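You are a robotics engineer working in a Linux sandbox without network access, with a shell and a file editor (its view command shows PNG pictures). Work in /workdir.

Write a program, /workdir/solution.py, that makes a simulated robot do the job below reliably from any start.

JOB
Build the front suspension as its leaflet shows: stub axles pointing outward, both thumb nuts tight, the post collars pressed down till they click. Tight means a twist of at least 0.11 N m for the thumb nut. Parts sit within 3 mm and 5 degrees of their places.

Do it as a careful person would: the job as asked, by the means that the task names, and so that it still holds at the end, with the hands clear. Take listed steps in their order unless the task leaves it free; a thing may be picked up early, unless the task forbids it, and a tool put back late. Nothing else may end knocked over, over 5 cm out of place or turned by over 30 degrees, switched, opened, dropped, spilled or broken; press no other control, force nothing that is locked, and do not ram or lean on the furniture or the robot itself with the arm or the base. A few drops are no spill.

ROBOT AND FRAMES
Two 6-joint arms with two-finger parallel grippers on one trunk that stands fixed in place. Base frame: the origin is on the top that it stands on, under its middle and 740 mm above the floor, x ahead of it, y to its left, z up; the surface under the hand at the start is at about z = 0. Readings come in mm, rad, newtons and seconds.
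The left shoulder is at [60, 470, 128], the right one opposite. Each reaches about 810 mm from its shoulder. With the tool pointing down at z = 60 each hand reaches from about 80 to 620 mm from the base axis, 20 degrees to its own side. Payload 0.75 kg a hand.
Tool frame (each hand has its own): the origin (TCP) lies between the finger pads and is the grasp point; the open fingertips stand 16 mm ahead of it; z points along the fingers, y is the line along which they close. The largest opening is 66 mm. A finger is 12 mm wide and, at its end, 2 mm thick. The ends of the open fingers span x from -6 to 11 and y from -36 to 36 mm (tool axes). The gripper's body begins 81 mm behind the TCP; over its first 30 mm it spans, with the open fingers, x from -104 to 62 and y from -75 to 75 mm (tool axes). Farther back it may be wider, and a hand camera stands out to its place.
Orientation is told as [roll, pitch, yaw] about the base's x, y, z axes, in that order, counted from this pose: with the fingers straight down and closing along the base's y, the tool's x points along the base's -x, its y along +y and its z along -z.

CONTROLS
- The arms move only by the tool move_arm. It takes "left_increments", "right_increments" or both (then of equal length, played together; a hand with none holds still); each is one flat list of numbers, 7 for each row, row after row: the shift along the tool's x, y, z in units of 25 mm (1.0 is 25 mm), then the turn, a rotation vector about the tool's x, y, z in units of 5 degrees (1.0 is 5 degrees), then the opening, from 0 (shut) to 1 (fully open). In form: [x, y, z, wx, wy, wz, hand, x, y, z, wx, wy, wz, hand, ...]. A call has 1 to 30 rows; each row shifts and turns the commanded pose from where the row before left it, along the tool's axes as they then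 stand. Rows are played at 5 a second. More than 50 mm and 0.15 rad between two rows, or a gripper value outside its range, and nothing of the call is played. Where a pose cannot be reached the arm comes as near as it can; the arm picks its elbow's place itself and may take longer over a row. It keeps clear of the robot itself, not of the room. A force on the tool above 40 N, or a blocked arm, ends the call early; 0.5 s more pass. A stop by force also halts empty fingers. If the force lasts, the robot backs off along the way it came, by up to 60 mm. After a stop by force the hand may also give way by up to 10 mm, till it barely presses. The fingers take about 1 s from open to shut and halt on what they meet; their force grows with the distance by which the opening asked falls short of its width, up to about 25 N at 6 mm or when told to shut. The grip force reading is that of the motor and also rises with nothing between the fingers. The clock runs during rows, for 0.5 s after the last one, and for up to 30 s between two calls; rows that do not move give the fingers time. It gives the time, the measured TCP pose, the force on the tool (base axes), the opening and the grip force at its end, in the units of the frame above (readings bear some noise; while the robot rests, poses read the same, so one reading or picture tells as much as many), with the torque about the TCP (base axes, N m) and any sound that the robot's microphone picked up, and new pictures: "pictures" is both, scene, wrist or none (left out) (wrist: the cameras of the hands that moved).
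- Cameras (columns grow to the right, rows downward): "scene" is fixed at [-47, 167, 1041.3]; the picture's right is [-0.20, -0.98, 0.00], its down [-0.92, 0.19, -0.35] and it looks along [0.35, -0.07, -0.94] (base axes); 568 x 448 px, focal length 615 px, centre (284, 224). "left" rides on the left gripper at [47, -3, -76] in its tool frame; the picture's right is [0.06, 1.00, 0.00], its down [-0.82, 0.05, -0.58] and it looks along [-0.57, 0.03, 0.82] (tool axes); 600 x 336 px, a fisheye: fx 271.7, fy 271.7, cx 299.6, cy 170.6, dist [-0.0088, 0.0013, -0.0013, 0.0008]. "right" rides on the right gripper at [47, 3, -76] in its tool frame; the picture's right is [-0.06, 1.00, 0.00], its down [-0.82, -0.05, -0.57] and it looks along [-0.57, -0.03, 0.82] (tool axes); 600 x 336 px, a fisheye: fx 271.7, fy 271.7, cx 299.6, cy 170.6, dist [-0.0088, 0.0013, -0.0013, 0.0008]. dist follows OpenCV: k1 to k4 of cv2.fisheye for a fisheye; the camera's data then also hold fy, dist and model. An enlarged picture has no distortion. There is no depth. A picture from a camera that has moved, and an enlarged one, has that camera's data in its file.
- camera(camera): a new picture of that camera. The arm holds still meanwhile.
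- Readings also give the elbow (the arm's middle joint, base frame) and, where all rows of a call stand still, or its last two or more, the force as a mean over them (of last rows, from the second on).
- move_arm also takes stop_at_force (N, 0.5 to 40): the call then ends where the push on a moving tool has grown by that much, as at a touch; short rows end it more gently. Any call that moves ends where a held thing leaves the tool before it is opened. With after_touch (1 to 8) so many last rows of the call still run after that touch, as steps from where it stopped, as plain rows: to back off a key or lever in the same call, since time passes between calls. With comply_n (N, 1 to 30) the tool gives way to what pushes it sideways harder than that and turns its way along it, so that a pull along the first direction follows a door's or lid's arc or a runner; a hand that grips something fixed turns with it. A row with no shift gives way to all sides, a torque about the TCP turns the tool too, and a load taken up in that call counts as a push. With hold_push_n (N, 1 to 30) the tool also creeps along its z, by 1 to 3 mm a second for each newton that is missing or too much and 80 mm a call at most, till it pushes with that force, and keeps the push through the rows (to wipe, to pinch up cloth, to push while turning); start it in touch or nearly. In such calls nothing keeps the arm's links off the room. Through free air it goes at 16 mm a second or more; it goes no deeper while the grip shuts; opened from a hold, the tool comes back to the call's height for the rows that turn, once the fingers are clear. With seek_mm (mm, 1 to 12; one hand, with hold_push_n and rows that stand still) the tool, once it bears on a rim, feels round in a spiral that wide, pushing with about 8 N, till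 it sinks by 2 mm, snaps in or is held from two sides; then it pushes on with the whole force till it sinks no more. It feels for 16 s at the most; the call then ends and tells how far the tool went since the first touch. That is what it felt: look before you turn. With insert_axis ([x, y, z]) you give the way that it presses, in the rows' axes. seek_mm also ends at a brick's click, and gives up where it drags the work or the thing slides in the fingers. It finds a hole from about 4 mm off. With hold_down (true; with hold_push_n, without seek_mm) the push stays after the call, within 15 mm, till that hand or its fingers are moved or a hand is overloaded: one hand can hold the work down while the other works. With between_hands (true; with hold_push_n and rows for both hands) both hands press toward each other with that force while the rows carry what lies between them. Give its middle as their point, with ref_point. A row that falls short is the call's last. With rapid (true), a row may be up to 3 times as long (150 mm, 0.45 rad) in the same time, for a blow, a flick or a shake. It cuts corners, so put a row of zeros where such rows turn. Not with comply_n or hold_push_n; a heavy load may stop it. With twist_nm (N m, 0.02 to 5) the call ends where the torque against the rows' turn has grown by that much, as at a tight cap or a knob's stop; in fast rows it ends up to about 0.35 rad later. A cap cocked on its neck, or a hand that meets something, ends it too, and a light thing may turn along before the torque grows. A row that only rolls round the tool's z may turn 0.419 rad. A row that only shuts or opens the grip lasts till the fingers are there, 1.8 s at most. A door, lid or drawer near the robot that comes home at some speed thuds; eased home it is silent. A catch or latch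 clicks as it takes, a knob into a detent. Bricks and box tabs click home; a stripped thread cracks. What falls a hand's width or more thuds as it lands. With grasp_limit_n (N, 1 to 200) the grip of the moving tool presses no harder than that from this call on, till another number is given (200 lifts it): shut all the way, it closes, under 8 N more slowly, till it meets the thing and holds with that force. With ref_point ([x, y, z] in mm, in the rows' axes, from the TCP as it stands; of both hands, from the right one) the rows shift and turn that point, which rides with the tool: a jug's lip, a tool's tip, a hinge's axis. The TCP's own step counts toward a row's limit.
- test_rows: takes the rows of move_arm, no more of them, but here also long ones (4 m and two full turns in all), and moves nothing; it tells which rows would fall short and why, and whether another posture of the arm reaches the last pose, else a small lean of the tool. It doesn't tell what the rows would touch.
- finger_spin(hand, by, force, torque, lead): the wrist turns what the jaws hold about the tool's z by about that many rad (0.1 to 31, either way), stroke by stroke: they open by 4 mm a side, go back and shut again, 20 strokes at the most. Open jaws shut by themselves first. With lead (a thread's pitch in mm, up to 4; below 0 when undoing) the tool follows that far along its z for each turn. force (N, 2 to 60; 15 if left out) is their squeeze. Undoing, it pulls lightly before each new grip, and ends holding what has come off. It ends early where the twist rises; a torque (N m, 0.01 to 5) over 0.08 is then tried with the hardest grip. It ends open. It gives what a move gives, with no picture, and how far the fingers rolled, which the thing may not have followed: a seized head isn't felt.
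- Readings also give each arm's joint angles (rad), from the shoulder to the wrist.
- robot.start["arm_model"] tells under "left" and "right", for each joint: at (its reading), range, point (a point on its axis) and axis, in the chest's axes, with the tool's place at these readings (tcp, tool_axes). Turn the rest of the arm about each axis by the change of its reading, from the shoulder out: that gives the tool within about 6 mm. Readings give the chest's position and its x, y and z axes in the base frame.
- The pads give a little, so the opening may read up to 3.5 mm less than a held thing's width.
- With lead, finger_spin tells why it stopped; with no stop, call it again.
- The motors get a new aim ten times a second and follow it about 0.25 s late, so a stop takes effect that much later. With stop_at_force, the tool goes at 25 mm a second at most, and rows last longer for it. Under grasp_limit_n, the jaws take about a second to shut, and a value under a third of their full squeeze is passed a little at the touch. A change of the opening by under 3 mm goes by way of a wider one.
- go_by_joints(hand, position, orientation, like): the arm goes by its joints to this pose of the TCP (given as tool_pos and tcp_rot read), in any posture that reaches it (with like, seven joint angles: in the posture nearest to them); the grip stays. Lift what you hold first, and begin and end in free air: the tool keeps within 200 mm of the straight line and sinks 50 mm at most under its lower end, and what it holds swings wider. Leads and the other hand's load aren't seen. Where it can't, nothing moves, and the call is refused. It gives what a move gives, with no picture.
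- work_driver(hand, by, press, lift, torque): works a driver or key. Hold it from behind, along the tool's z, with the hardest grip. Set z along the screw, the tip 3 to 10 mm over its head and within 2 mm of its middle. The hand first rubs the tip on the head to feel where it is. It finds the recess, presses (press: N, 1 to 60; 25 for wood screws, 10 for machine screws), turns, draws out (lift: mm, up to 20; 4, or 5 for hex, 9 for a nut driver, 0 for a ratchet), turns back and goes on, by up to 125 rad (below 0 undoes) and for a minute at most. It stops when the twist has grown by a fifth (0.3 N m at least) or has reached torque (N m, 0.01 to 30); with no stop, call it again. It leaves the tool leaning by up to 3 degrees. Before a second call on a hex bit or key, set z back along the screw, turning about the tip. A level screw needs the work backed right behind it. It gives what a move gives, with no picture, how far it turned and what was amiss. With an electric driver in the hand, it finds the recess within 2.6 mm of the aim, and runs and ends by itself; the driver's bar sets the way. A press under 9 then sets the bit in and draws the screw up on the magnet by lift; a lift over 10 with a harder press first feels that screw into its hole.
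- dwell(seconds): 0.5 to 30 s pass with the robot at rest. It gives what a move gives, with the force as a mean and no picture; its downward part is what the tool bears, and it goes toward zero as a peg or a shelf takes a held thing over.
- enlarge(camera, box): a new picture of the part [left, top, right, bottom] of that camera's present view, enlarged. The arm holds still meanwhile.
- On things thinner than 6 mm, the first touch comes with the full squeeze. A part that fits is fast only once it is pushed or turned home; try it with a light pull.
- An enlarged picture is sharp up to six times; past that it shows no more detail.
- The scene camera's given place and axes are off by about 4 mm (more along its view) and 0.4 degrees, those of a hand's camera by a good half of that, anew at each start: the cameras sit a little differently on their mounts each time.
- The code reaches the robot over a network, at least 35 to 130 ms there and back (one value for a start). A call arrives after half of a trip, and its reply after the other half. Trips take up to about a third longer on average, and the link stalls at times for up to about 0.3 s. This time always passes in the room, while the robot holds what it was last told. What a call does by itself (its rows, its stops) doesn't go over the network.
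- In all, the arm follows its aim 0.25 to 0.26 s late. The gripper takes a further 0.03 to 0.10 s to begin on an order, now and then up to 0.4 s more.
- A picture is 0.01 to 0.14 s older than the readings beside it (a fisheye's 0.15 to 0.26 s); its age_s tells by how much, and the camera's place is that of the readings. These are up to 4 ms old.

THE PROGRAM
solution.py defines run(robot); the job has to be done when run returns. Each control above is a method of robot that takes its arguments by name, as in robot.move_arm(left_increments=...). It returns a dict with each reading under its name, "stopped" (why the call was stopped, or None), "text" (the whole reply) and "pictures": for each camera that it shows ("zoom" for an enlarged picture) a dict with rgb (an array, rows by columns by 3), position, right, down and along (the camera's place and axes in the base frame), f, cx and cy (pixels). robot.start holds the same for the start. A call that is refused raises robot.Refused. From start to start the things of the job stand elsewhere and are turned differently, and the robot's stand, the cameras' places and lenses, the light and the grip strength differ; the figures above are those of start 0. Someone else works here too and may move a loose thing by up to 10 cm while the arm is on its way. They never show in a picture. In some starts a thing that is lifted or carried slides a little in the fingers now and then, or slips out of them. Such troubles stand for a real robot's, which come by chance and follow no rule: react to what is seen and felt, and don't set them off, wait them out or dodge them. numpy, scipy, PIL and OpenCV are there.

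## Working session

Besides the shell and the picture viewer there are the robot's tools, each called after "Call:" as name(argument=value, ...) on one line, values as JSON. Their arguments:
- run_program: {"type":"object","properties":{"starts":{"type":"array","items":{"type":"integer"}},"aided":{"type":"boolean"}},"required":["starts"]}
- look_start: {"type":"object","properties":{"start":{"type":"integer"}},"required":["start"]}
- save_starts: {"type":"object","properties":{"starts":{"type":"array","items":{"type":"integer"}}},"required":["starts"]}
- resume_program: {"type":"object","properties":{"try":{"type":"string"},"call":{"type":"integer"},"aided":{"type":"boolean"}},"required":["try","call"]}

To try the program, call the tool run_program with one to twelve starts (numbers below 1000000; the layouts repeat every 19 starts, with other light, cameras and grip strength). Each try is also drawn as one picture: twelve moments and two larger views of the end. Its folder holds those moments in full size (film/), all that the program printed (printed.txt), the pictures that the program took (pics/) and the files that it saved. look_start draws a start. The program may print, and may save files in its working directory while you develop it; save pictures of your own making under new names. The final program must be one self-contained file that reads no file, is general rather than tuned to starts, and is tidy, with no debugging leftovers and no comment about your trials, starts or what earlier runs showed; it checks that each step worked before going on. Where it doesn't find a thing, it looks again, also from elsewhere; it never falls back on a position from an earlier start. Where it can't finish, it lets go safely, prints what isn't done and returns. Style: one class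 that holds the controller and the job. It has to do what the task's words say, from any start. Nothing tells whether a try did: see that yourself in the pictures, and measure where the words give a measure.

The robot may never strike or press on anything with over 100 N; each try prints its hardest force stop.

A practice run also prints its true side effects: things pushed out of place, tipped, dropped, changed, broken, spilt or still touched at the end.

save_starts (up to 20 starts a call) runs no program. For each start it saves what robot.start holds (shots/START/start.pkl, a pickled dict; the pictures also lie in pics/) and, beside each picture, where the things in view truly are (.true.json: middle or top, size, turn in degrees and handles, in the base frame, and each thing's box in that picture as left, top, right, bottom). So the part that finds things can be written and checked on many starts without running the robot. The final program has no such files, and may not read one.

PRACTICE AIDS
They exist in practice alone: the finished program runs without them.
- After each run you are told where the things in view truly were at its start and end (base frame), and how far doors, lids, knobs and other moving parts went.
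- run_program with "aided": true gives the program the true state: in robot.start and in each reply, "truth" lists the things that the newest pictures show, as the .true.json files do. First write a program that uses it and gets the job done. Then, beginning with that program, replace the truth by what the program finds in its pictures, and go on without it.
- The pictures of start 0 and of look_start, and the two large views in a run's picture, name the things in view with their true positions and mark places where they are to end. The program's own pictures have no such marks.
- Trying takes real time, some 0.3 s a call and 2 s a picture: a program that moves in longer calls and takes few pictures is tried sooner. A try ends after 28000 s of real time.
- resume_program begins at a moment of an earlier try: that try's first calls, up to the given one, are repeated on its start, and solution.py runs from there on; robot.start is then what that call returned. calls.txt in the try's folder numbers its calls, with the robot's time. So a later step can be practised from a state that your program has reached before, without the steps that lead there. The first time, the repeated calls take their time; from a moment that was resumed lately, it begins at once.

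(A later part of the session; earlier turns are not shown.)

```bash
cd /workdir; cat src/a_geom.py src/b_shapes.py
```

```text
"""Builds the front suspension of the leaflet with two soft arms, guided by the hand cameras."""
import re
from contextlib import suppress
from itertools import product
from types import SimpleNamespace as Record

import cv2
import numpy as np
from scipy.spatial.transform import Rotation

X, Y, Z = np.eye(3)
DOWN = np.diag([-1.0, 1.0, -1.0])
norm = np.linalg.norm
rad = np.radians


# ---------------------------------------------------------------- poses (mm and rad, 4 x 4 matrices)

def turn(vector):
    return cv2.Rodrigues(np.asarray(vector, float))[0]


def turn_of(matrix):
    axis = np.array([matrix[2, 1] - matrix[1, 2], matrix[0, 2] - matrix[2, 0], matrix[1, 0] - matrix[0, 1]]) / 2
    sine, cosine = np.sqrt(axis @ axis), (matrix[0, 0] + matrix[1, 1] + matrix[2, 2] - 1) / 2
    if cosine < -0.9:
        return Rotation.from_matrix(matrix[:3, :3]).as_rotvec()
    return axis * np.arctan2(sine, cosine) / sine if sine > 1e-9 else axis


def pose(position=(0, 0, 0), rotation=None, yaw=0.0):
    out = np.eye(4)
    out[:3, :3] = turn(Z * yaw) if rotation is None else rotation
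    out[:3, 3] = position
    return out


def inv(a):
    return pose(-a[:3, :3].T @ a[:3, 3], a[:3, :3].T)


def apply(a, points):
    return np.asarray(points, float) @ a[:3, :3].T + a[:3, 3]


def twist(six):
    return pose(six[:3], turn(six[3:]))


def twist_of(a):
    return np.concatenate([a[:3, 3], turn_of(a)])


def shifted(a, by):
    return pose(a[:3, 3] + by, a[:3, :3])


def turned(a, by, about):
    """The pose turned by a rotation vector about a point, both in the outer frame."""
    rotation = turn(by)
    return pose(about - rotation @ about, rotation) @ a


def adjoint(a):
    """Carries a twist from the frame of the pose into the outer frame."""
    x, y, z = a[:3, 3]
    out = np.zeros((6, 6))
    out[:3, :3] = out[3:, 3:] = a[:3, :3]
    out[:3, 3:] = np.array([[0, -z, y], [z, 0, -x], [-y, x, 0]]) @ a[:3, :3]
    return out


def yaw_of(a):
    return np.arctan2(a[1, 0], a[0, 0])


def tilt_of(a):
    return np.arccos(np.clip(a[2, 2], -1, 1))


def upright(a, height=0.0):
    return pose((a[0, 3], a[1, 3], height), yaw=yaw_of(a))


def wrap(angle):
    return (angle + np.pi) % (2 * np.pi) - np.pi


def unit(v):
    return v / np.maximum(norm(v, axis=-1, keepdims=True), 1e-12)


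def spread(*sigmas):
    """Information matrix of a pose from its six standard deviations (mm, then degrees)."""
    return np.diag(1 / np.r_[sigmas[:3], rad(sigmas[3:])] ** 2)


# ---------------------------------------------------------------- outlines, solids and shapes

def circle(radius, x=0.0, y=0.0, count=24):
    a = np.arange(count) * 2 * np.pi / count
    return np.c_[x + radius * np.cos(a), y + radius * np.sin(a)]


def rounded(corners, radii, steps=4):
    """The counter-clockwise polygon with its corners rounded."""
    corners = np.asarray(corners, float)
    out = []
    for k, radius in enumerate(np.broadcast_to(radii, len(corners))):
        a, b = unit(corners[k] - corners[k - 1]), unit(corners[(k + 1) % len(corners)] - corners[k])
        if radius == 0:
            out.append(corners[k])
            continue
        bend = np.arccos(a @ b)
        middle = corners[k] + unit(b - a) * radius / np.cos(bend / 2)
        angles = np.arctan2(-a[0], a[1]) + np.linspace(0, bend, steps + 1)
        out += list(middle + radius * np.c_[np.cos(angles), np.sin(angles)])
    return np.array(out)


def box(x0, x1, y0, y1, radius=0.0):
    return rounded([(x0, y0), (x1, y0), (x1, y1), (x0, y1)], radius)


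def strip(a, b, width):
    a, b = np.array(a, float), np.array(b, float)
    side = unit(b - a)[::-1] * [1, -1] * width / 2
    return np.array([a + side, b + side, b - side, a - side])


def inset(outline, by):
    after = unit(np.roll(outline, -1, 0) - outline)[:, ::-1] * [-1, 1]
    before = np.roll(after, 1, 0)
    return outline + by * (after + before) / (1 + (after * before).sum(1))[:, None]


def loft(levels, holes=(), frame=None, gap=1.5, weight=1.0, blocks=True):
    """A convex solid through outlines at rising heights, with sample points on its edges."""
    rings = np.array([np.c_[outline, np.full(len(outline), z)] for outline, z in levels])
    along = np.roll(rings, -1, 1) - rings
    faces = unit(np.cross(along[:-1] + along[1:], rings[1:] - rings[:-1]))
    count = rings.shape[1]
    bands = np.concatenate([np.tile(-Z, (1, count, 1)), faces, np.tile(Z, (1, count, 1))])
    lines = [(rings, along, bands[:-1], bands[1:], gap * 0.6),
             (rings[:-1], rings[1:] - rings[:-1], np.roll(faces, 1, 1), faces, gap)]
    for x, y, radius, z in holes:
        ring = np.c_[circle(radius * 1.006, x, y), np.full(24, z)]
        run = np.roll(ring, -1, 0) - ring
        lines.append((ring, run, np.tile(Z, (24, 1)), unit(np.cross(Z, run)), 0.0))
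    samples = []
    for *parts, step in lines:
        start, run, first, second = (p.reshape(-1, 3) for p in parts)
        length = norm(run, axis=1)
        pieces = np.maximum(1, np.round(length / (step or 9))).astype(int)
        k = np.repeat(np.arange(len(start)), pieces)
        part = (np.concatenate([np.arange(n) for n in pieces]) + 0.5) / pieces[k]
        share = np.minimum(1, length[k] / pieces[k] / (step or 0.6))
        samples.append((start[k] + run[k] * part[:, None], unit(run[k]), first[k], second[k], share * weight))
    point, tangent, first, second, share = (np.concatenate(a) for a in zip(*samples))
    frame = np.eye(4) if frame is None else frame
    rotation = frame[:3, :3].T
    normals = np.r_[faces.reshape(-1, 3), [-Z, Z]] @ rotation
    anchors = apply(frame, np.r_[rings[:-1].reshape(-1, 3), rings[0, :1], rings[-1, :1]])
    corners = apply(frame, rings.reshape(-1, 3))
    return Record(point=apply(frame, point), tangent=tangent @ rotation, first=first @ rotation,
                  second=second @ rotation, weight=share, normals=normals, offsets=(normals * anchors).sum(1),
                  corners=corners, low=corners.min(0), high=corners.max(0), blocks=blocks,
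                  holes={(x, y, 0.0) for x, y, *_ in holes})


def prism(outline, z0, z1, bevel=0.0, holes=(), **more):
    """An upright prism with bevelled rims; holes are (x, y, radius), with a chamfer at the top."""
    inner = inset(outline, bevel)
    levels = [(inner, z0), (outline, z0 + bevel), (outline, z1 - bevel), (inner, z1)] if bevel \
        else [(outline, z0), (outline, z1)]
    return loft(levels, [(x, y, radius + out, z1 - 0.4 + out) for x, y, radius in holes for out in (0, 0.4)], **more)


def pin(x, y, radius, z0, z1, taper, rise, **more):
    return loft([(circle(radius, x, y), z0), (circle(radius, x, y), z1 - rise), (circle(radius - taper, x, y), z1)],
                **more)


def depth(solid, points):
    """Signed distance from the solid's nearest face plane: below zero inside."""
    return (points @ solid.normals.T - solid.offsets).max(1)


def shadowed(solid, points, eye, margin):
    """Which of the points the eye cannot see for this solid."""
    ray = eye - points
    ray[np.abs(ray) < 1e-9] = 1e-9
    a, b = (solid.low - margin - points) / ray, (solid.high + margin - points) / ray
    near = np.flatnonzero(np.maximum(np.minimum(a, b).max(1), 0) < np.maximum(a, b).min(1))
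    out = np.zeros(len(points), bool)
    if len(near):
        rate = ray[near] @ solid.normals.T
        rate[np.abs(rate) < 1e-9] = 1e-9
        reach = (solid.offsets + margin - points[near] @ solid.normals.T) / rate
        out[near] = np.where(rate < 0, reach, 0).max(1).clip(0) < np.where(rate > 0, reach, 1).min(1)
    return out


def union(solids, margin=0.25):
    """A rigid shape of solids, with those edge samples that lie on its surface."""
    owner = np.concatenate([np.full(len(s.point), k) for k, s in enumerate(solids)])
    points = np.concatenate([s.point for s in solids])
    keep = np.concatenate([s.weight for s in solids]) > 0
    blocking = [(k, s) for k, s in enumerate(solids) if s.blocks]
    for k, solid in blocking:
        keep &= (owner == k) | (depth(solid, points) > 0.08)
    shape = Record(blocking=blocking, owner=owner[keep], margin=margin,
                   corners=np.concatenate([s.corners for s in solids]),
                   holes=np.array([hole for s in solids for hole in s.holes]))
    for name in ("point", "tangent", "first", "second", "weight"):
        setattr(shape, name, np.concatenate([getattr(s, name) for s in solids])[keep])
    shape.crease = (shape.first * shape.second).sum(1) < np.cos(rad(28))
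    shape.middle = (shape.corners.min(0) + shape.corners.max(0)) / 2
    shape.radius = norm(shape.corners - shape.middle, axis=1).max()
    rim = shape.crease & (shape.second[:, 2] > 0.99) | (shape.first[:, 2] > 0.99) & shape.crease
    shape.top = shape.point[rim] + np.cross(Z, shape.tangent[rim]) * np.where(shape.first[rim, 2:] > 0.99, -1.2, 1.2)
    shape.cloud = points[np.unique(np.round(points / 3), axis=0, return_index=True)[1]]
    return shape


def hidden_by(shape, place, points, margin=0.0):
    """Which of the points a shape at this place hides from an eye at the origin."""
    back = inv(place)
    local = apply(back, points)
    return np.any([shadowed(solid, local, back[:3, 3], shape.margin + margin) for _, solid in shape.blocking], axis=0)


def distance(shape, place, points):
    local = apply(inv(place), points)
    return np.min([depth(solid, local) for _, solid in shape.blocking], axis=0)


def with_columns(points):
    """The points, and columns down to the table from the highest of them: what a hand has to come down past."""
    points = points[np.argsort(-points[:, 2])]
    tops = points[np.unique(np.round(points[:, :2] / 3), axis=0, return_index=True)[1]]
    below = np.concatenate([tops - Z * drop for drop in range(7, 95, 7)])
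    return np.r_[points, below[below[:, 2] > 0]]


def edges_of(shape, eye):
    """The indices of the edge samples that an eye sees, and which of them lie on a contour."""
    ray = eye - shape.point
    first, second = (ray * shape.first).sum(1) > 0, (ray * shape.second).sum(1) > 0
    seen = np.flatnonzero((first ^ second) | (first & shape.crease))
    if len(shape.blocking) > 1:
        points, owner = shape.point[seen], shape.owner[seen]
        seen = seen[~np.any([shadowed(s, points, eye, 0.02) & (owner != k) for k, s in shape.blocking], axis=0)]
    return seen, (first ^ second)[seen]


# ---------------------------------------------------------------- the hand, the chassis and the parts

OPEN = 66.0
SLACK = 11.0
TIPS = np.array([2.5, 0.0, 16.0])


def finger_shape(side):
    def level(z, x0, x1, y0, y1):
        return box(x0, x1, *sorted((side * y0, side * y1))), z
    return union([loft([level(-44, -22, 26, 5, 25), level(16, -3.5, 8.5, 0, 1.5)], gap=3),
                  loft([level(-81, -22, 26, 5, 25), level(-44, -22, 36, 5, 25)], gap=6)], margin=0.7)


FINGERS = {side: finger_shape(side) for side in (1, -1)}
PALM = union([prism(box(-32, 34, -77, 77), -115, -79, gap=25), prism(box(30, 64, -14, 14), -100, -62, gap=25),
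              prism(box(-155, 40, -48, 48), -215, -93, gap=25)])


def fingers_at(tool, width):
    return [(shape, tool @ pose(Y * side * width / 2)) for side, shape in FINGERS.items()]


def chassis_shape():
    solids = [prism(box(-69.6, 50, -61.7, 61.7, 3.6), 0, 4.9),
              prism(box(-66, 36, -32, 32), 4.9, 20.5, weight=0),
              prism(rounded([(-38, -39.8), (40, -39.8), (40, 39.8), (-38, 39.8)], [0, 3.7, 3.7, 0]), 20.5, 23),
              prism(rounded([(-79.4, -44.2), (-55.9, -55.7), (-35.7, -39.8), (-35.7, 39.8), (-55.9, 55.7),
                             (-79.4, 44.2)], [4.6, 4.6, 0, 0, 4.6, 4.6]), 20.5, 23)]
    for side in (1, -1):
        solids += [pin(-16, 24 * side, 2.47, 22, 79.2, 0.7, 1.0), pin(16, 24 * side, 2.45, 22, 93.1, 0.7, 1.0),
                   pin(-62, 30 * side, 3.29, 22, 77.9, 0.55, 0.8)]
        for x in (-62.5, 43.6):
            solids += [prism(circle(3.0, x, 55.1 * side), 5.0, 5.1, blocks=False, weight=0.4),
                       prism(circle(1.1, x, 55.1 * side, 12), 6.2, 6.3, blocks=False, weight=0.6)]
    return union(solids)


CHASSIS = chassis_shape()
TRUNK = union([prism(circle(52, count=12), -10, 25), prism(circle(42, count=12), 0, 140),
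               prism(circle(22, count=12), 0, 900)])
FOOT_RADIUS = 95
FOOT = union([prism(circle(FOOT_RADIUS + 8, count=12), -5, 22), prism(circle(60, count=12), 0, 150)])


def leaflet_shape(margin):
    """A board that leans back from its lower edge, with the space behind it and a margin round that."""
    stand = [(box(x + 2 - margin, 175, -207 - 2 * margin, 207 + 2 * margin), z) for x, z in ((0, 0), (150, 260))]
    board = prism(box(0, 300, -208, 208), -1, 0, frame=pose(rotation=turn(-Y * rad(60))), gap=3)
    return union([board, loft(stand, gap=50, weight=0)], margin=6)


LEAFLET, LEAFLET_ZONE = leaflet_shape(0), leaflet_shape(15)


def bar_shape(length, width, radius, span, bore):
    return union([prism(box(-length / 2, length / 2, -width / 2, width / 2, radius), 0, 8, 0.4,
                        [(x, 0, bore) for x in (-span / 2, span / 2)])])


def wishbone_shape(height, kingpin):
    solids = [prism(box(-23, 23, -7, 7, 2), 0, height, 0.4, [(-16, 0, 2.85), (16, 0, 2.85)]),
              prism(box(-8, 8, 51, 65, 3.7), 0, 8, 0.4, [] if kingpin else [(0, 58, 2.5)])]
    solids += [prism(strip((18.85 * side, 3), (3.3 * side, 54), 7.3), 0, 7.9) for side in (1, -1)]
    return union(solids + [pin(0, 58, 2, 7, 45, 0.6, 1)] * kingpin)


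def steering_shape(side):
    axle = pose((0, 0, 6.9), turn(-side * np.pi / 2 * X))
    return union([prism(box(-7, 7, -7, 7, 1.9), 0, 14, 0.4, gap=1), prism(circle(3.6), 13, 16.8, 0.4, [(0, 0, 2.3)], gap=1),
                  prism(circle(4.9), 6, 9, frame=axle, gap=1), prism(circle(2.5), 7, 26, 0.3, frame=axle, gap=1),
                  prism(rounded(strip((3, 0.77 * side), (30, -6 * side), 8), [0, 1.5, 1.5, 0]), 0, 5, 0.4, gap=1),
                  loft([(circle(2.55 * np.cos(a), 26, -5 * side, 12), 9.6 + 2.55 * np.sin(a))
                        for a in rad(np.arange(-75, 76, 25))], weight=0.4)])


def ring_shape(radius, bore, z0, z1, bevel=0.0):
    return union([prism(circle(radius, count=36), z0, z1, bevel, [(0, 0, bore)], gap=1)])


def foam_shape():
    outline = rounded([(-24.1, 33.8), (-24.1, -33.8), (-4.4, -62), (18.2, -64.3), (18.2, 64.3), (-4.4, 62)],
                      [21.6, 21.6, 17.5, 7.4, 7.4, 17.5])
    return union([prism(outline, 0, 21.8, 0.5, [(0, -30, 3.7), (0, 30, 3.7)], gap=2.5)])


def grasp(across, width, tips, x=0.0, y=0.0, slack=SLACK):
    """Fingers that close by the slack in this direction (degrees) on this width, their tips so high over a spot."""
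    return Record(across=across, width=width, spot=np.array([x, y, tips]), slack=slack)


def kind(name, shape, likeness, grasps, tint=(0, 0), shade=(-9, 9), clarity=0.5, lever=None):
    """A kind of part that looks the same after a turn by likeness (degrees; 0 if it is round).

    It is fitted with the first of its grasps and turned on its pin by the lever. Tint and shade are its colour
    against the table; clarity is the least share of its edges that a picture shows.
    """
    middle, radius = cv2.minEnclosingCircle(shape.corners[:, :2].astype(np.float32))
    return Record(name=name, shape=shape, likeness=likeness, grasps=grasps, tint=np.array(tint), shade=shade,
                  clarity=clarity, lever=lever, middle=np.r_[middle, 0], radius=radius, height=shape.corners[:, 2].max())


BAR_GRASPS = [grasp(90, 14, 1.5), grasp(0, 46, 1.5)]
RISER = kind("riser block", bar_shape(46, 14, 1.8, 32, 2.9), 180, BAR_GRASPS, (0.2, -0.7))
LOWER = kind("lower wishbone", wishbone_shape(35, True), 360, [grasp(90, 14, 21), grasp(0, 46, 21)], shade=(-9, -0.1),
             clarity=0.45)
STEERING = {side: kind(f"{name} steering block", steering_shape(side), 360, [grasp(0, 14, 6.5)], (0.75, -0.33),
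                       clarity=0.38, lever=grasp(90 - 14 * side, 8, 1, 24, -4.5 * side))
            for side, name in ((1, "left"), (-1, "right"))}
SPRING = kind("kingpin spring", ring_shape(5.85, 4.4, 0.7, 11.4), 0, [grasp(90, 12, 4)], clarity=0.33)
UPPER = kind("upper wishbone", wishbone_shape(8, False), 360, BAR_GRASPS, shade=(-0.25, 9), clarity=0.45)
BRACE = kind("cross brace", bar_shape(66, 16, 5.3, 48, 2.9), 180, [grasp(90, 16, 1.5)], (-0.55, 0.6))
NUT = kind("thumb nut", ring_shape(8, 2.85, 1, 9.8), 0, [grasp(90, 15, 2.5, -TIPS[0])], (1.1, -0.05), clarity=0.3)
FOAM = kind("foam bumper", foam_shape(), 360, [grasp(0, 42, 12, -3, slack=6)], clarity=0.45)
PLATE = kind("bumper plate", bar_shape(84, 20, 7, 60, 3.75), 180, [grasp(90, 20, 1.5)], (0.12, -1.3))
COLLAR = kind("post collar", ring_shape(7.5, 3.75, 0, 10, 0.5), 0, [grasp(90, 14, 2)], (-0.08, -0.85))
KINDS = [RISER, LOWER, *STEERING.values(), SPRING, UPPER, BRACE, NUT, FOAM, PLATE, COLLAR]


def step_of(kind, position, yaw, entry, base=None):
    """A part's seat, on the chassis or on an earlier step's part, and how high above it the pins end."""
    return Record(kind=kind, seat=pose(position, yaw=rad(yaw)), entry=entry, base=base, part=None)


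def leaflet_steps():
    sides = (1, -1)
    steps = [step_of(RISER, (0, 24 * side, 23), 0, 70) for side in sides]
    lowers = {side: step_of(LOWER, (0, 24 * side, 31), 90 - 90 * side, 62) for side in sides}
    steps += lowers.values()
    steps += [step_of(STEERING[side], (0, 58, 8), 90 - 90 * side, 37, lowers[side]) for side in sides]
    steps += [step_of(SPRING, (0, 58, 22), 0, 23, lowers[side]) for side in sides]
    steps += [step_of(UPPER, (0, 0, 35), 0, 27, lowers[side]) for side in sides]
    steps += [step_of(BRACE, (16, 0, 74), 90, 19)] + [step_of(NUT, (16, 24 * side, 82), 0, 11) for side in sides]
    steps += [step_of(FOAM, (-62, 0, 23), 0, 55), step_of(PLATE, (-62, 0, 45), 90, 33)]
    return steps + [step_of(COLLAR, (-62, 30 * side, 53), 0, 25) for side in sides]


def turns_of(kind, gap):
    """The turns about the vertical that leave a part as it looks; for a round one, every gap degrees."""
    return [pose(yaw=yaw) for yaw in rad(np.arange(0, 360, kind.likeness or gap))]


def looks_like(kind, tint):
    strength = norm(tint[:2])
    coloured = strength > 0.22 and unit(tint[:2]) @ unit(kind.tint) > 0.92 if kind.tint.any() else strength < 0.22
    return coloured and kind.shade[0] < tint[2] < kind.shade[1]


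def overlap(kind, place, part):
    """Whether a part of this kind at this place would take up the same room as that part."""
    return max((distance(a.shape, here, apply(there, b.shape.cloud)) < 1).mean()
               for a, here, b, there in ((kind, place, part.kind, part.place), (part.kind, part.place, kind, place))) > 0.15


def surround(kind, place, margin):
    """Points that enclose a part at this place with a margin."""
    return np.concatenate([apply(place, kind.shape.corners) + margin * way for way in (X, -X, Y, -Y)])
```

```bash
cd /workdir; cat src/c_view.py src/d_arm.py
```

```text
# ---------------------------------------------------------------- finding shapes in pictures

def view_of(picture):
    """An enlarged picture with its colour gradients."""
    smooth = cv2.GaussianBlur(picture["rgb"].astype(np.float32), (0, 0), 0.8)
    level = np.sqrt((cv2.blur(smooth.mean(2), (5, 5)) + 25) / 125)[..., None]
    dx = cv2.Sobel(smooth, cv2.CV_32F, 1, 0, scale=1 / 8) / level
    dy = cv2.Sobel(smooth, cv2.CV_32F, 0, 1, scale=1 / 8) / level
    return Record(smooth=smooth, dx=dx, dy=dy, grain=max(0.35, float(np.median(np.sqrt((dx ** 2).mean(2))))),
                  f=picture["f"], centre=np.array([picture["cx"], picture["cy"]]) - 0.5,
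                  size=np.array(smooth.shape[1::-1]), maps={})


def project(view, points):
    return view.f * points[..., :2] / np.maximum(points[..., 2:], 1e-3) + view.centre


def rays(view, pixels):
    pixels = np.asarray(pixels, float)
    return np.concatenate([(pixels - view.centre) / view.f, np.ones(pixels.shape[:-1] + (1,))], -1)


def visible(view, points, others=(), margin=3):
    """Which of the points (camera frame) lie in the picture with none of the other shapes before them."""
    pixels = project(view, points)
    keep = ((pixels > margin) & (pixels < view.size - 1 - margin)).all(-1) & (points[:, 2] > 10)
    for shape, place in others:
        index = np.flatnonzero(keep)
        keep[index[hidden_by(shape, place, points[index])]] = False
    return keep


def trace(view, shape, place, others=(), margin=3):
    """The visible edge samples: indices, pixels, normals in the picture, weights."""
    seen, contour = edges_of(shape, inv(place)[:3, 3])
    points = apply(place, shape.point[seen])
    keep = visible(view, points, others, margin)
    seen, contour, points = seen[keep], contour[keep], points[keep]
    pixels = project(view, points)
    step = project(view, points + 0.1 * shape.tangent[seen] @ place[:3, :3].T) - pixels
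    length = np.minimum(1, norm(step, axis=1) * points[:, 2] / view.f * 12)
    return seen, pixels, unit(step)[:, ::-1] * [1, -1], shape.weight[seen] * length * np.where(contour, 1, 0.7)


def peaks(view, pixels, normals, reach):
    """Offsets and strengths of the clearest edges that cross each normal."""
    steps = np.arange(-reach - 1, reach + 2)
    along = normals[:, ::-1] * [1, -1]
    gx = gy = 0
    for side in (-1.5, 0, 1.5):
        grid = ((pixels + side * along)[:, None] + steps[:, None] * normals[:, None]).astype(np.float32)
        gx = gx + cv2.remap(view.dx, grid, None, cv2.INTER_LINEAR) / 3
        gy = gy + cv2.remap(view.dy, grid, None, cv2.INTER_LINEAR) / 3
    nx, ny = normals.astype(np.float32).T[..., None, None]
    across, askew = (np.sqrt(np.einsum("ijk,ijk->ij", g, g) / 3) for g in (gx * nx + gy * ny, gx * ny - gy * nx))
    before, here, after = across[:, :-2], across[:, 1:-1], across[:, 2:]
    floor = cv2.morphologyEx(across, cv2.MORPH_OPEN, np.ones((1, 11)))
    strength = np.where((here >= before) & (here > after), here - (1.2 * askew + floor)[:, 1:-1], 0).clip(0)
    offset = steps[1:-1] + 0.5 * (before - after) / np.minimum(before - 2 * here + after, -1e-6)
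    best = np.argsort(-strength, 1)[:, :5]
    strength = np.take_along_axis(strength, best, 1) ** 2
    return np.take_along_axis(offset, best, 1), strength / (strength + (2.5 * view.grain) ** 2)


def slopes(view, shape, place, seen, normals):
    """How far each sample moves along its normal for a twist of the shape in its own frame."""
    points = apply(place, shape.point[seen])
    rate = np.c_[normals, -(normals * points[:, :2]).sum(1) / points[:, 2]] * view.f / points[:, 2:]
    rate = rate @ place[:3, :3]
    return np.c_[rate, np.cross(shape.point[seen], rate)]


def refine(view, shape, place, prior, others=(), reaches=(10, 5, 4), anchor=None):
    """Draws the shape on to the picture's edges while the prior holds it near the anchor.

    Gives its place in the camera's frame, the information on it, the share of its edges found and their amount.
    """
    anchor = place if anchor is None else anchor
    for reach in reaches:
        seen, pixels, normals, weight = trace(view, shape, place, others)
        if len(seen) < 12:
            return Record(place=anchor, information=prior, quality=0.0, count=0.0)
        offset, strength = peaks(view, pixels, normals, reach)
        slope = slopes(view, shape, place, seen, normals)
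        away, step = twist_of(inv(anchor) @ place), np.zeros(6)
        for sigma in np.geomspace(reach / 2.2, max(0.8, reach / 5), 6):
            miss = offset - (slope @ step)[:, None]
            belief = strength * np.exp(-0.5 * (miss / sigma) ** 2)
            total = belief.sum(1)
            trust = weight * total / (total + 0.25) / (2.5 * sigma) ** 2
            information = prior + slope.T @ (slope * trust[:, None])
            pull = slope.T @ (trust * (belief * miss).sum(1) / (total + 1e-9))
            step += np.linalg.solve(information, pull - prior @ (away + step))
        place = place @ twist(step)
    return Record(place=place, information=information, quality=float(weight @ belief.max(1) / weight.sum()),
                  count=weight.sum())


def sharp_edges(view):
    """How clearly each pixel lies on a sharp edge (0 to 1), and twice the direction of that edge's normal."""
    if "sharp" not in view.maps:
        xx, yy, xy = (cv2.GaussianBlur((a * b).mean(2), (0, 0), 1.0)
                      for a, b in ((view.dx, view.dx), (view.dy, view.dy), (view.dx, view.dy)))
        strength = np.sqrt(np.sqrt((xx - yy) ** 2 + 4 * xy ** 2))
        strength = cv2.morphologyEx(strength, cv2.MORPH_TOPHAT, np.ones((9, 9))) ** 2
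        view.maps["sharp"] = strength / (strength + (2.5 * view.grain) ** 2), np.arctan2(2 * xy, xx - yy)
    return view.maps["sharp"]


def edge_maps(view, shrink, pad):
    """Coarse maps of how near a sharp edge of each of twelve directions is."""
    if (shrink, pad) not in view.maps:
        strength, direction = sharp_edges(view)
        maps = []
        for k in range(12):
            layer = strength * np.exp(6 * (np.cos(direction - k * np.pi / 6) - 1)).astype(np.float32)
            layer = cv2.dilate(layer, np.ones((shrink, shrink)), anchor=(0, 0))[::shrink, ::shrink]
            maps.append(np.pad(cv2.GaussianBlur(layer, (0, 0), 0.7), pad, constant_values=0.15))
        view.maps[shrink, pad] = np.array(maps)
    return view.maps[shrink, pad]


def slide(view, shape, place, others=(), reach=40, shrink=3):
    """Shifts the shape across the line of sight to where its edges match best; gives the score and the place."""
    _, pixels, normals, weight = trace(view, shape, place, others, margin=-reach // 2)
    if len(pixels) < 12:
        return 0.0, place
    total = np.cumsum(weight)
    pick = np.searchsorted(total, (np.arange(160) + 0.5) / 160 * total[-1])
    span = int(np.ceil(reach / shrink))
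    pad = 32 * (span // 16 + 1) + 2
    layer = np.round(np.arctan2(normals[pick, 1], normals[pick, 0]) * 12 / np.pi).astype(int) % 12
    column, row = (np.floor((pixels[pick] + 0.5) / shrink).astype(int) + pad - span).T
    windows = np.lib.stride_tricks.sliding_window_view(edge_maps(view, shrink, pad), (2 * span + 1,) * 2, (1, 2))
    score = windows[layer, row, column].mean(0)
    down, right = np.unravel_index(score.argmax(), score.shape)
    shift = np.array([right - span, down - span, 0]) * shrink / view.f * apply(place, shape.middle)[2]
    return float(score.max()), shifted(place, shift)


def grounded(camera, place, height=0.0):
    """The place (camera frame) moved along the line of sight till it is at this height."""
    eye, spot = camera[:3, 3], apply(camera, place[:3, 3])
    return shifted(place, place[:3, 3] * (height - spot[2]) / (spot[2] - eye[2]))


def hunt(view, camera, shape, guesses, prior, reach, tries=2):
    """The best fit of a shape that stands near one of the guesses (base frame); reach is in mm."""
    back = inv(camera)
    scale = view.f / apply(back, guesses[0][:3, 3])[2]
    shrink = int(np.clip(np.round(scale * shape.radius / 25), 2, 8))
    found = sorted((slide(view, shape, back @ guess, view.fingers, int(reach * scale), shrink) for guess in guesses),
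                   key=lambda item: -item[0])
    reaches = [size for size in (24, 16, 10, 7) if size < 3.3 * shrink] + [5, 4]
    return max((refine(view, shape, grounded(camera, place, guesses[0][2, 3]), prior, view.fingers, reaches)
                for _, place in found[:tries]), key=lambda fit: fit.quality)


def patches(view, camera, others):
    """The groups of sharp edges on the free table, each as its points (camera frame)."""
    step = 3
    grid = np.stack(np.meshgrid(*(np.arange(1, size, step) for size in view.size)), -1)
    lines = rays(view, grid.reshape(-1, 2))
    points, table = (lines * ((height - camera[2, 3]) / np.minimum(lines @ camera[2, :3], -0.1))[:, None] for height in (4, -2))
    free = cv2.erode(visible(view, table, others, 0).reshape(grid.shape[:2]).astype(np.uint8), np.ones((5, 5)))
    sharp = (cv2.dilate(sharp_edges(view)[0], np.ones((step, step)))[1::step, 1::step] > 0.55) * free
    labels = cv2.connectedComponents(cv2.dilate(sharp, np.ones((3, 3))))[1] * sharp
    counts = np.bincount(labels.ravel())
    return [points[labels.ravel() == k] for k in range(1, len(counts)) if counts[k] > 10]


def tint_of(view, shape, place):
    """Logarithms of the red and blue to green, and of the brightness, of a shape's top against the table round it."""
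    def colour(points):
        pixels = project(view, apply(place, points)).astype(np.float32)[None]
        return np.log(np.median(cv2.remap(view.smooth, pixels, None, cv2.INTER_LINEAR,
                                          borderMode=cv2.BORDER_REPLICATE)[0], 0) + 8)
    red, green, blue = colour(shape.top) - colour(np.c_[circle(shape.radius + 9, *shape.middle[:2]), np.zeros(24)])
    return np.array([red - green, blue - green, (red + green + blue) / 3])


# ---------------------------------------------------------------- an arm's geometry

JOINTS = [0, 1, 3, 4, 5, 6]
STRETCHED = rad(26)
ERROR_SIGMA = np.r_[rad([0.9, 0.2, 0.15, 2.5, 2.5, 2.5]), [2.0] * 3, rad([0.18] * 3), [2.2] * 3, rad([0.25] * 2)]
ERRORS = len(ERROR_SIGMA)
UNKNOWN_SIGMA = np.r_[ERROR_SIGMA, ERROR_SIGMA, 100, 100, 1]


def tool_pose(reply, side):
    return pose(reply[side + "_tool_pos"], Rotation.from_euler("xyz", reply[side + "_tcp_rot"]).as_matrix() @ DOWN)


def arm_of(start, side):
    """An arm as its model tells it. Its error holds joint offsets and shifts of the camera and the foot."""
    model, picture = start["arm_model"][side], start["pictures"][side]
    chest = np.array(start["chest position"])
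    home = pose(chest + model["tcp"], Rotation.from_matrix(np.array(model["tool_axes"]).T).as_matrix())
    facing = Rotation.from_matrix(np.array([picture[name] for name in ("right", "down", "along")]).T).as_matrix()
    zero = np.array(model["at"])[JOINTS]
    limits = np.array(model["range"])[JOINTS] + [0.04, -0.04]
    limits[2, 0] = STRETCHED
    sense = np.sign(home[:3, 2] @ model["axis"][-1])
    axes = np.vstack([unit(np.array(model["axis"])[JOINTS[:5]]), sense * home[:3, 2]])
    points = np.vstack([np.array(model["point"])[JOINTS[:5]] + chest, home[:3, 3]])
    return Record(side=side, sense=sense, zero=zero, home=home, limits=limits, axes=axes, points=points, error=np.zeros(ERRORS),
                  mount=inv(tool_pose(start, side)) @ pose(picture["position"], facing),
                  lens=(picture["f"], np.array([picture["cx"], picture["cy"]]), picture["rgb"].shape[1::-1]),
                  q=zero.copy(), command=zero.copy(), aim=home, opening=1.0, width=OPEN, held=None, grip=None,
                  band=np.array([[-2, 4, 0, -2, -2, -3], [2, 32, 18, 3, 2, 3]]) / 1000)


def chain(arm, q):
    """The tool's pose, and each joint's axis and a point on it."""
    rotation, shift = np.eye(3), np.zeros(3)
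    axes, points = np.empty((6, 3)), np.empty((6, 3))
    for k in range(6):
        axes[k], points[k] = rotation @ arm.axes[k], rotation @ arm.points[k] + shift
        rotation = rotation @ turn(arm.axes[k] * (q[k] - arm.zero[k]))
        shift = points[k] - rotation @ arm.points[k]
    return pose(shift, rotation) @ arm.home, axes, points


def rates(axes, points, at):
    """The shift of a point and the turn for a unit step of each joint."""
    lever = at - points
    return np.vstack([(axes[:, [1, 2, 0]] * lever[:, [2, 0, 1]] - axes[:, [2, 0, 1]] * lever[:, [1, 2, 0]]).T, axes.T])


def miss_of(goal, now):
    return np.concatenate([goal[:3, 3] - now[:3, 3], turn_of(goal[:3, :3] @ now[:3, :3].T)])


def solve(arm, goal, q):
    """The joint angles near q at which the model gives this pose; None if there are none."""
    for _ in range(25):
        tool, axes, points = chain(arm, q)
        step = np.linalg.solve(rates(axes, points, tool[:3, 3]), miss_of(goal, tool))
        q = q + step * min(1.0, 0.5 / (np.abs(step).max() + 1e-12))
        if np.abs(step).max() < 1e-4:
            return q
    return None


def true_foot(arm):
    return shifted(turned(np.eye(4), np.r_[arm.error[15:], 0], arm.points[1]), arm.error[12:15])


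def true_tool(arm, q):
    return true_foot(arm) @ chain(arm, q + arm.error[:6])[0]


def true_mount(arm):
    return arm.mount @ twist(arm.error[6:12])


def reach(arm, goal, near=None, strict=True):
    """The joint readings at which the tool truly has this pose; None where it is out of reach."""
    goal = inv(true_foot(arm)) @ goal
    wrist = goal[:3, 3] - 200 * goal[:3, 2] - arm.points[1]
    if strict and (norm(wrist) > 604 or norm(wrist[:2]) < 130):
        return None
    if near is None:
        waist, elbow = arm.sense * np.arctan2(wrist[1], wrist[0]), 2 * np.arccos(norm(wrist) / 606) + 0.2
        shoulder = np.arctan2(norm(wrist[:2]), wrist[2]) - elbow / 2 - 0.1
        roll = wrap(waist - arm.sense * (yaw_of(goal) + np.pi))
        near = np.array([waist, shoulder, elbow, 0, np.pi - shoulder - elbow, roll])
    q = solve(arm, goal, near)
    if q is None:
        return None if strict else near
    q = wrap(q - arm.error[:6])
    inside = ((q > arm.limits[:, 0]) & (q < arm.limits[:, 1])).all() and q[4] > 0.25
    return q if not strict or inside and elbow_room(q) > 0 else None


def elbow_room(q):
    """How far the upper arm's back stays within the side of the arm's foot, where a wall may stand."""
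    back = 20 * np.cos(q[1]) - 320 * np.sin(q[1])
    return FOOT_RADIUS - 3 - back * np.sin(q[0]) - 45 * abs(np.cos(q[0]))


def camera_rates(arm, q):
    """The camera's true pose, and its twist in the base frame for a unit of each of the arm's errors."""
    tool, axes, points = chain(arm, q + arm.error[:6])
    camera = true_foot(arm) @ tool @ true_mount(arm)
    joints = adjoint(true_foot(arm)) @ rates(axes, points, np.zeros(3))
    return camera, np.hstack([joints, adjoint(camera), adjoint(pose(arm.points[1]))[:, :5]])


def hand_pose(position, yaw, pitch=0.0, roll=0.0):
    """A tool pointing down, turned about the vertical, then about its own y and x."""
    return pose(position, turn(Z * yaw) @ DOWN @ turn(Y * pitch) @ turn(X * roll))


def holds_of(kind, grasps, lean):
    """The ways to hold a part with the tool leaning by so many degrees about the line along which it closes."""
    for rank, way in enumerate(grasps):
        for flip, pitch in product((0, 180)[:1 + (kind.likeness == 360)], rad(sorted({lean, -lean}))):
            tool = hand_pose((0, 0, 0), rad(way.across - 90 + flip), pitch)
            tool = shifted(tool, way.spot + Z * 6 * abs(np.sin(pitch)) - apply(tool, TIPS))
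            yield Record(kind=kind, tool=tool, width=way.width, slack=way.slack, cost=2 * rank,
                         clear=min(kind.height, 36) - way.spot[2] + 4)
```

```bash
cd /workdir; cat src/e_ctl.py
```

```text
# ---------------------------------------------------------------- the controller and the job

LEANS = (0, 8, 16, 25, 35, 42)
SURVEY_FRAME = (180, 0, 420, 240)
LEAFLET_SIDES = (0, -635)
THREAD = 4.5
STROKE = 2.1
TIGHT = 0.12
PRESS = 4e-5
PINCH = np.array([0.0, 0.0, 12.5])
STANDING = spread(20, 20, 0.8, 0.3, 0.3, 20)


class SuspensionBuilder:
    """Calibrates both arms on the chassis, finds the parts and fits them in the leaflet's order."""

    def __init__(self, robot):
        self.robot = robot
        self.arms = [arm_of(robot.start, side) for side in ("left", "right")]
        self.reply = robot.start
        self.chassis = None
        self.leaflets = []
        self.strays = np.zeros((0, 3))
        self.latched = False
        self.left_undone = []
        self.sightings = []
        self.covariance = np.diag(UNKNOWN_SIGMA ** 2)
        self.steps = leaflet_steps()
        self.parts = [Record(kind=step.kind, place=None, fitted=False, quality=0.0, failures=[], clear=False) for step in self.steps]
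        self.active = None

    # ------------------------------------------------------------ moving

    def listen(self, reply):
        """Keeps whether the last catch that was heard took or let go."""
        for line in re.findall("^heard.*", reply["text"], re.MULTILINE):
            for sound in re.findall("snap|click|pop", line):
                self.latched = sound != "pop"
        return reply

    def call(self, control, **arguments):
        self.reply = self.listen(getattr(self.robot, control)(**arguments))
        for arm in self.arms:
            angles = np.array(self.reply[arm.side + "_joint angles"])[JOINTS]
            q = solve(arm, tool_pose(self.reply, arm.side), angles)
            arm.q = q if q is not None and np.abs(q - angles).max() < 0.05 else angles
            arm.width = self.reply[arm.side + "_grip_width"]
        return self.reply

    def anchor(self, arm):
        """Makes the arm's present pose its command, from which the next rows count."""
        arm.command, arm.aim = arm.q.copy(), chain(arm, arm.q)[0]
        position, orientation, like = (self.reply[f"{arm.side}_{name}"] for name in ("tool_pos", "tcp_rot", "joint angles"))
        with suppress(self.robot.Refused):
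            self.call("go_by_joints", hand=arm.side, position=position, orientation=orientation, like=like)

    def play(self, arm, commands, **options):
        """Plays one row for each set of joint angles; gives the reason if they were not all played as given."""
        for first in range(0, len(commands), 30):
            rows = []
            for arm.command in commands[first:first + 30]:
                aim = chain(arm, arm.command)[0]
                step = twist_of(inv(arm.aim) @ aim)
                rows += [*step[:3] / 25, *step[3:] / rad(5), arm.opening]
                arm.aim = aim
            reply = self.call("move_arm", **{arm.side + "_increments": [round(float(v), 7) for v in rows]}, **options)
            stop = reply["stopped"] or "out of reach" * ("out of reach" in reply["text"])
            if stop:
                self.anchor(arm)
            if arm.held and (arm.width < 4 or "left the tool" in stop):
                raise LookupError(f"the {arm.held.kind.name} slipped out of the hand")
            if stop:
                return stop
        return ""

    def glide(self, arm, waypoints, speed=40.0, rest=0, free=True, **options):
        """Leads the joints through the waypoints, each command ahead by its joint's friction.

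        Where the arm comes to rest in free air, it learns that friction.
        """
        way = np.array([arm.q, *(waypoints or [arm.q])])
        steps = [twist_of(inv(chain(arm, a)[0]) @ chain(arm, b)[0]) for a, b in zip(way, way[1:])]
        lengths = [max(norm(step[:3]) / speed, norm(step[3:]) / 0.125, np.abs(b - a).max() / 0.125, 1e-3)
                   for step, a, b in zip(steps, way, way[1:])]
        marks = np.r_[0, np.cumsum(lengths)]
        count = int(np.ceil(marks[-1] + 1))
        pace = np.r_[0.5, np.ones(count - 2), 0.5]
        path = np.array([np.interp(np.cumsum(pace) / pace.sum() * marks[-1], marks, column) for column in way.T]).T
        commands, lag, before = [], arm.q - arm.command, arm.q
        for q in path:
            lag = np.clip(lag - 4 * (q - before), *arm.band)
            commands.append(q - lag)
            before = q
        stop = self.play(arm, self.split(arm, commands) + commands[-1:] * rest, **options)
        if rest and free and not stop:
            at_edge = np.abs(arm.band - lag) < 1e-9
            arm.band += np.clip(arm.q - path[-1], -0.01, 0.01) * (0.25 + 0.35 * at_edge) * at_edge.any(0)
            arm.band[1] = np.maximum(arm.band[1], arm.band[0] + 0.002)
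        return stop

    def guide(self, arm, goal, **options):
        """Leads the tool along a straight line to its true pose."""
        start, way, q = true_tool(arm, arm.q), [], arm.q
        miss = miss_of(goal, start)
        for share in np.linspace(0, 1, int(norm(miss[:3]) / 12) + 2)[1:]:
            q = reach(arm, pose(start[:3, 3] + share * miss[:3], turn(share * miss[3:]) @ start[:3, :3]), q, strict=False)
            way.append(q)
        return self.glide(arm, way, **options)

    def steer(self, arm, goal, points, across, along, tries=5, free=True):
        """Corrects the tool's pose by the readings till these points of its frame are that near to their places."""
        for attempt in range(tries + 1):
            miss = apply(goal, points) - apply(true_tool(arm, arm.q), points)
            if norm(miss[:, :2], axis=1).max() < across and abs(miss[:, 2].mean()) < along:
                return True
            if attempt == tries or self.guide(arm, goal, speed=8, rest=2, free=free):
                return False

    def split(self, arm, commands):
        """The commands, with more between those that lie too far apart for one row."""
        out, before = [], arm.command
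        for command in commands:
            step = twist_of(inv(chain(arm, before)[0]) @ chain(arm, command)[0])
            count = int(max(norm(step[:3]) / 48, norm(step[3:]) / 0.145)) + 1
            out += list(np.linspace(before, command, count + 1)[1:])
            before = command
        return out

    def set_opening(self, arm, width):
        arm.opening = float(np.clip(width / OPEN, 0, 1))
        self.play(arm, [arm.command])

    def ease(self, arm):
        """Sets the commands amid the joints' friction, so that the arm stays put while its hand rolls."""
        self.play(arm, [np.r_[(arm.q - arm.band.mean(0))[:5], arm.command[5]]] * 2)

    def roll(self, arm, angle, pace, **options):
        """Turns the last joint alone to this angle, clockwise from behind; tells whether a rising twist stopped it."""
        goal = np.r_[arm.command[:5], arm.sense * angle]
        count = int(np.ceil(abs(goal[5] - arm.command[5]) / pace))
        return "torque" in self.play(arm, list(np.linspace(arm.command, goal, count + 1)[1:]), **options)

    # ------------------------------------------------------------ keeping clear

    def furniture(self):
        return [(TRUNK, np.eye(4))] + [(FOOT, pose(arm.points[1] * [1, 1, 0])) for arm in self.arms] + self.leaflets

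    def clutter(self, skip=None):
        """Points on the chassis and on the parts that lie about."""
        clouds = [apply(part.place, part.kind.shape.cloud) for part in self.parts
                  if part is not skip and part.place is not None and all(part is not arm.held for arm in self.arms)]
        if self.chassis is not None:
            clouds.append(apply(self.chassis, CHASSIS.cloud))
        return np.concatenate(clouds + [np.zeros((1, 3))])

    def room(self, tool, width, clutter, load=()):
        """The least distance of the hand and its load from the clutter, the furniture and the walls."""
        shapes = [(PALM, tool), *fingers_at(tool, width), *load]
        least = 50.0
        for shape, place in shapes:
            near = clutter[norm(clutter - apply(place, shape.middle), axis=1) < shape.radius + 20]
            if len(near):
                least = min(least, distance(shape, place, near).min())
        palm = apply(tool, PALM.point)
        least = min(least, self.arms[0].points[1, 1] + FOOT_RADIUS - np.abs(palm[:, 1]).max(), palm[:, 2].min() - 5)
        hand = np.concatenate([palm] + [apply(place, shape.corners) for shape, place in shapes[1:3]])
        for shape, place in self.furniture():
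            least = min(least, distance(shape, place, hand).min())
        return least

    def load_of(self, arm, tool):
        return [(arm.held.kind.shape, tool @ arm.grip)] if arm.held else []

    def raised(self, arm, q, height):
        """Waypoints from q straight up, or up and toward mid reach, till hand and load are above this height."""
        tool = true_tool(arm, q)
        lowest = min(apply(place, shape.corners)[:, 2].min()
                     for shape, place in fingers_at(tool, arm.width) + self.load_of(arm, tool))
        inward = (arm.points[1] - tool[:3, 3]) * [1, 1, 0]
        inward = unit(inward) * np.sign(norm(inward) - 400)
        way, pull = [], 0
        rise = max(0.0, height - lowest)
        for up in np.linspace(0, rise, int(np.ceil(rise / 25)) + 1)[1:]:
            while (found := reach(arm, shifted(tool, Z * up + inward * pull), q)) is None and pull < 150:
                pull += 4
            if found is not None:
                way.append(q := found)
        return way

    def travel(self, arm, goal, rest=0, width=None, heights=(-100, 30, 65, 115, 170, 230)):
        """Goes to the joint angles by the lowest way that is clear, or by the highest after a knock."""
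        clutter = self.clutter()
        arm.opening = arm.opening if width is None else width / OPEN
        width = max(arm.width, arm.opening * OPEN)

        def room_at(q):
            tool = true_tool(arm, q)
            return min(self.room(tool, width, clutter, self.load_of(arm, tool)), tool[2, 3] - 8)

        best = None
        near = norm((true_tool(arm, goal) - true_tool(arm, arm.q))[:2, 3]) < 30
        for height in [height for height in heights if near or height > 60]:
            up, down = self.raised(arm, arm.q, height), self.raised(arm, goal, height)
            a, b = ([arm.q] + up)[-1], ([goal] + down)[-1]
            ends = min(room_at(arm.q) + 3 * len(up), room_at(goal) + 3 * len(down))
            count = int(np.abs(b - a) @ [20, 20, 20, 8, 8, 5]) + 2
            least = min(room_at(q) for q in np.linspace(a, b, count + 1))
            if best is None or least > best[0]:
                best = least, up + down[::-1] + [goal]
            if least >= min(14, ends - 0.5):
                break
        if "force" in self.glide(arm, best[1], rest=rest) and len(heights) > 1:
            self.travel(arm, goal, rest, heights=heights[-1:])

    def activate(self, arm):
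        """Clears the table's middle for this arm."""
        if arm is not self.active:
            self.park(self.arms[arm is self.arms[0]])
            self.active = arm

    def park(self, arm):
        side = np.sign(arm.points[1, 1])
        self.travel(arm, reach(arm, hand_pose((340, 390 * side, 200), side * -0.3)))

    # ------------------------------------------------------------ seeing

    def look(self, arm, points=None, frame=None):
        """An enlarged picture of the points, or of a square of the camera's view, with the arm at rest."""
        focal, centre, size = arm.lens
        self.call("dwell", seconds=0.5)
        if frame is None:
            local = apply(inv(true_tool(arm, arm.q) @ true_mount(arm)), points)
            off = np.arctan2(norm(local[:, :2], axis=1), local[:, 2])
            pixels = centre + focal * unit(local[:, :2]) * off[:, None]
            side = np.clip(np.ptp(pixels, axis=0).max() + 12, 70, 300)
            corner = np.clip((pixels.min(0) + pixels.max(0) - side) / 2, 0, np.array(size) - side)
            frame = (*corner, *corner + side)
        view = view_of(self.listen(self.robot.enlarge(camera=arm.side, box=[int(v) for v in frame]))["pictures"]["zoom"])
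        view.arm, view.q = arm, arm.q.copy()
        view.fingers = fingers_at(inv(true_mount(arm)), arm.width)
        return view

    @staticmethod
    def camera_of(view):
        return true_tool(view.arm, view.q) @ true_mount(view.arm)

    def viewpoint(self, arm, target, span, yaw, pitch=0.0, roll=0.0, above=13.0):
        """Joint angles that show the target from this far, so many degrees above the picture's middle."""
        tool = hand_pose((0, 0, 0), yaw, pitch, roll)
        sight = apply(true_mount(arm), span * np.array([0, -np.sin(rad(above)), np.cos(rad(above))]))
        return reach(arm, shifted(tool, target - apply(tool, sight)))

    def overlook(self, arm, target, span, yaw=0.0):
        """Joint angles, well clear of everything, that show a spot on the table as steeply as may be; else None."""
        clutter = self.clutter()
        for pitch in rad([20, 10, 0, 30, -10]):
            q = self.viewpoint(arm, target, span, self.heading(arm, target) + yaw, pitch, above=12)
            if q is not None and self.room(true_tool(arm, q), OPEN, clutter) > 25:
                return q
        return None

    def heading(self, arm, target):
        return np.arctan2(*(target - arm.points[1])[1::-1])

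    # ------------------------------------------------------------ calibrating

    def sighting_rates(self, arm, q):
        """Where the camera should see the chassis, and how that changes with the unknowns."""
        camera, slope = camera_rates(arm, q)
        out = np.zeros((6, len(UNKNOWN_SIGMA)))
        first = ERRORS * (arm is self.arms[1])
        out[:, first:first + ERRORS] = -adjoint(inv(self.chassis)) @ slope
        out[[0, 1, 5], [-3, -2, -1]] = 1
        return inv(camera) @ self.chassis, out

    def add_sighting(self, view, fit):
        """Adjusts the arms' errors and the chassis's place to all the sightings of the chassis so far."""
        tool = adjoint(inv(fit.place) @ inv(true_mount(view.arm)))
        noise = np.linalg.inv(fit.information) + tool @ np.linalg.inv(spread(.2, .2, .2, .07, .07, .07)) @ tool.T
        self.sightings.append((view.arm, view.q, fit.place, np.linalg.inv(noise)))
        prior = 1 / UNKNOWN_SIGMA ** 2
        for attempt in range(4):
            information = np.diag(prior)
            pull = -prior * np.r_[self.arms[0].error, self.arms[1].error, 0, 0, 0]
            for arm, q, place, weight in self.sightings:
                expected, slope = self.sighting_rates(arm, q)
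                miss = twist_of(inv(expected) @ place)
                trust = weight / (1 + miss @ weight @ miss / 30) if attempt > 1 else weight
                information += slope.T @ trust @ slope
                pull += slope.T @ trust @ miss
            self.covariance = np.linalg.inv(information)
            step = self.covariance @ pull
            self.arms[0].error += step[:ERRORS]
            self.arms[1].error += step[ERRORS:-3]
            self.chassis = self.chassis @ pose((*step[-3:-1], 0), yaw=step[-1])

    def sight_chassis(self, view):
        """Finds the chassis near where it is expected and learns from it; tells whether it was found."""
        place, slope = self.sighting_rates(view.arm, view.q)
        doubt = slope @ self.covariance @ slope.T + np.linalg.inv(spread(.7, .7, .7, .25, .25, .25))
        blur = np.sqrt(np.trace(doubt[:2, :2])) * view.f / place[2, 3]
        start = slide(view, CHASSIS, place, view.fingers, int(min(3 * blur, 140)))[1] if blur > 8 else place
        fit = refine(view, CHASSIS, start, np.linalg.inv(doubt), view.fingers,
                     (30, 20, 14, 10, 7, 5, 4) if blur > 8 else (12, 7, 5, 4), anchor=place)
        fit = refine(view, CHASSIS, fit.place, spread(9, 9, 9, 5, 5, 5), view.fingers, (5, 4))
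        if fit.quality > 0.55 and fit.count > 150:
            self.add_sighting(view, fit)
        return fit.quality > 0.55 and fit.count > 150

    def find_chassis(self):
        """Searches the table for the chassis at any turn, from one place after another."""
        for arm, spot in ((0, (340, 50)), (1, (340, -50)), (0, (420, 200)), (1, (420, -200)), (1, (200, 0))):
            arm, target = self.arms[arm], np.array([*spot, 0.0])
            self.activate(arm)
            self.travel(arm, self.viewpoint(arm, target, 400, self.heading(arm, target), above=17), rest=3)
            view = self.look(arm, frame=(185, 0, 415, 230))
            guesses = [pose(target + [x, y, 0], yaw=yaw)
                       for x, y, yaw in product((0, -70, 70), (0, -70, 70), rad(np.arange(0, 360, 7.5)))]
            fit = hunt(view, self.camera_of(view), CHASSIS, guesses, spread(20, 20, 10, 3, 3, 6), 60, tries=8)
            if fit.quality > 0.5 and fit.count > 200:
                self.chassis = upright(self.camera_of(view) @ fit.place)
                self.add_sighting(view, fit)
                self.leaflets = [(LEAFLET_ZONE, pose(self.chassis[:3, 3] + (130, y, 0))) for y in LEAFLET_SIDES]
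                return
        raise RuntimeError("the chassis was not found")

    def calibrate(self, arm):
        """Looks at the chassis from those poses that tell most about the arm's errors."""
        self.activate(arm)
        target, clutter = apply(self.chassis, (-12, 0, 30)), self.clutter()
        choices = []
        for yaw, pitch, roll, span in product(rad([-135, -90, -45, 0, 45, 90, 135]), rad([-22, 0, 22]),
                                              rad([-22, 0, 22]), (210, 300)):
            q = self.viewpoint(arm, target, span, self.heading(arm, target) + yaw, pitch, roll)
            if q is not None and (tool := true_tool(arm, q))[2, 3] > 135 and self.room(tool, OPEN, clutter) > 25:
                slope = self.sighting_rates(arm, q)[1]
                blur = span / 200
                choices.append((q, slope.T @ spread(.3 * blur, .3 * blur, .4 * blur, .1, .1, .1) @ slope))
        found = 0
        while found < 6:
            if not choices:
                raise RuntimeError(f"the {arm.side} camera does not see the chassis clearly")
            gains = [np.linalg.slogdet(np.eye(len(information)) + self.covariance @ information)[1] - 0.7 * np.abs(q - arm.q).max()
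                     for q, information in choices]
            self.travel(arm, choices.pop(int(np.argmax(gains)))[0], rest=3)
            found += self.sight_chassis(self.look(arm, apply(self.chassis, 1.15 * CHASSIS.corners)))


    def sight_leaflet(self, arm, index):
        """Measures where a leaflet stands behind the chassis, by its lower left corner."""
        usual = pose(self.chassis[:3, 3] + (130, LEAFLET_SIDES[index], 0))
        for span, yaw in ((330, 0.0), (400, 0.0), (330, 0.6), (330, -0.6)):
            q = self.overlook(arm, apply(usual, (0, 170, 0)), span, yaw)
            if q is None:
                continue
            self.travel(arm, q, rest=3)
            view = self.look(arm, frame=SURVEY_FRAME)
            guesses = [usual @ pose((x, y, 0), yaw=rad(yaw))
                       for x, y, yaw in product((0, -15, 15), (0, -25, 25, -50, 50), range(-6, 7, 2))]
            fit = hunt(view, self.camera_of(view), LEAFLET, guesses, STANDING, 15, tries=6)
            self.note('leaflet', fit.quality, fit.count, twist_of(inv(usual) @ self.camera_of(view) @ fit.place) * [1, 1, 1, 57, 57, 57])
            if fit.quality > 0.6 and fit.count > 50:
                self.leaflets[index] = LEAFLET, upright(self.camera_of(view) @ fit.place)
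                return
```

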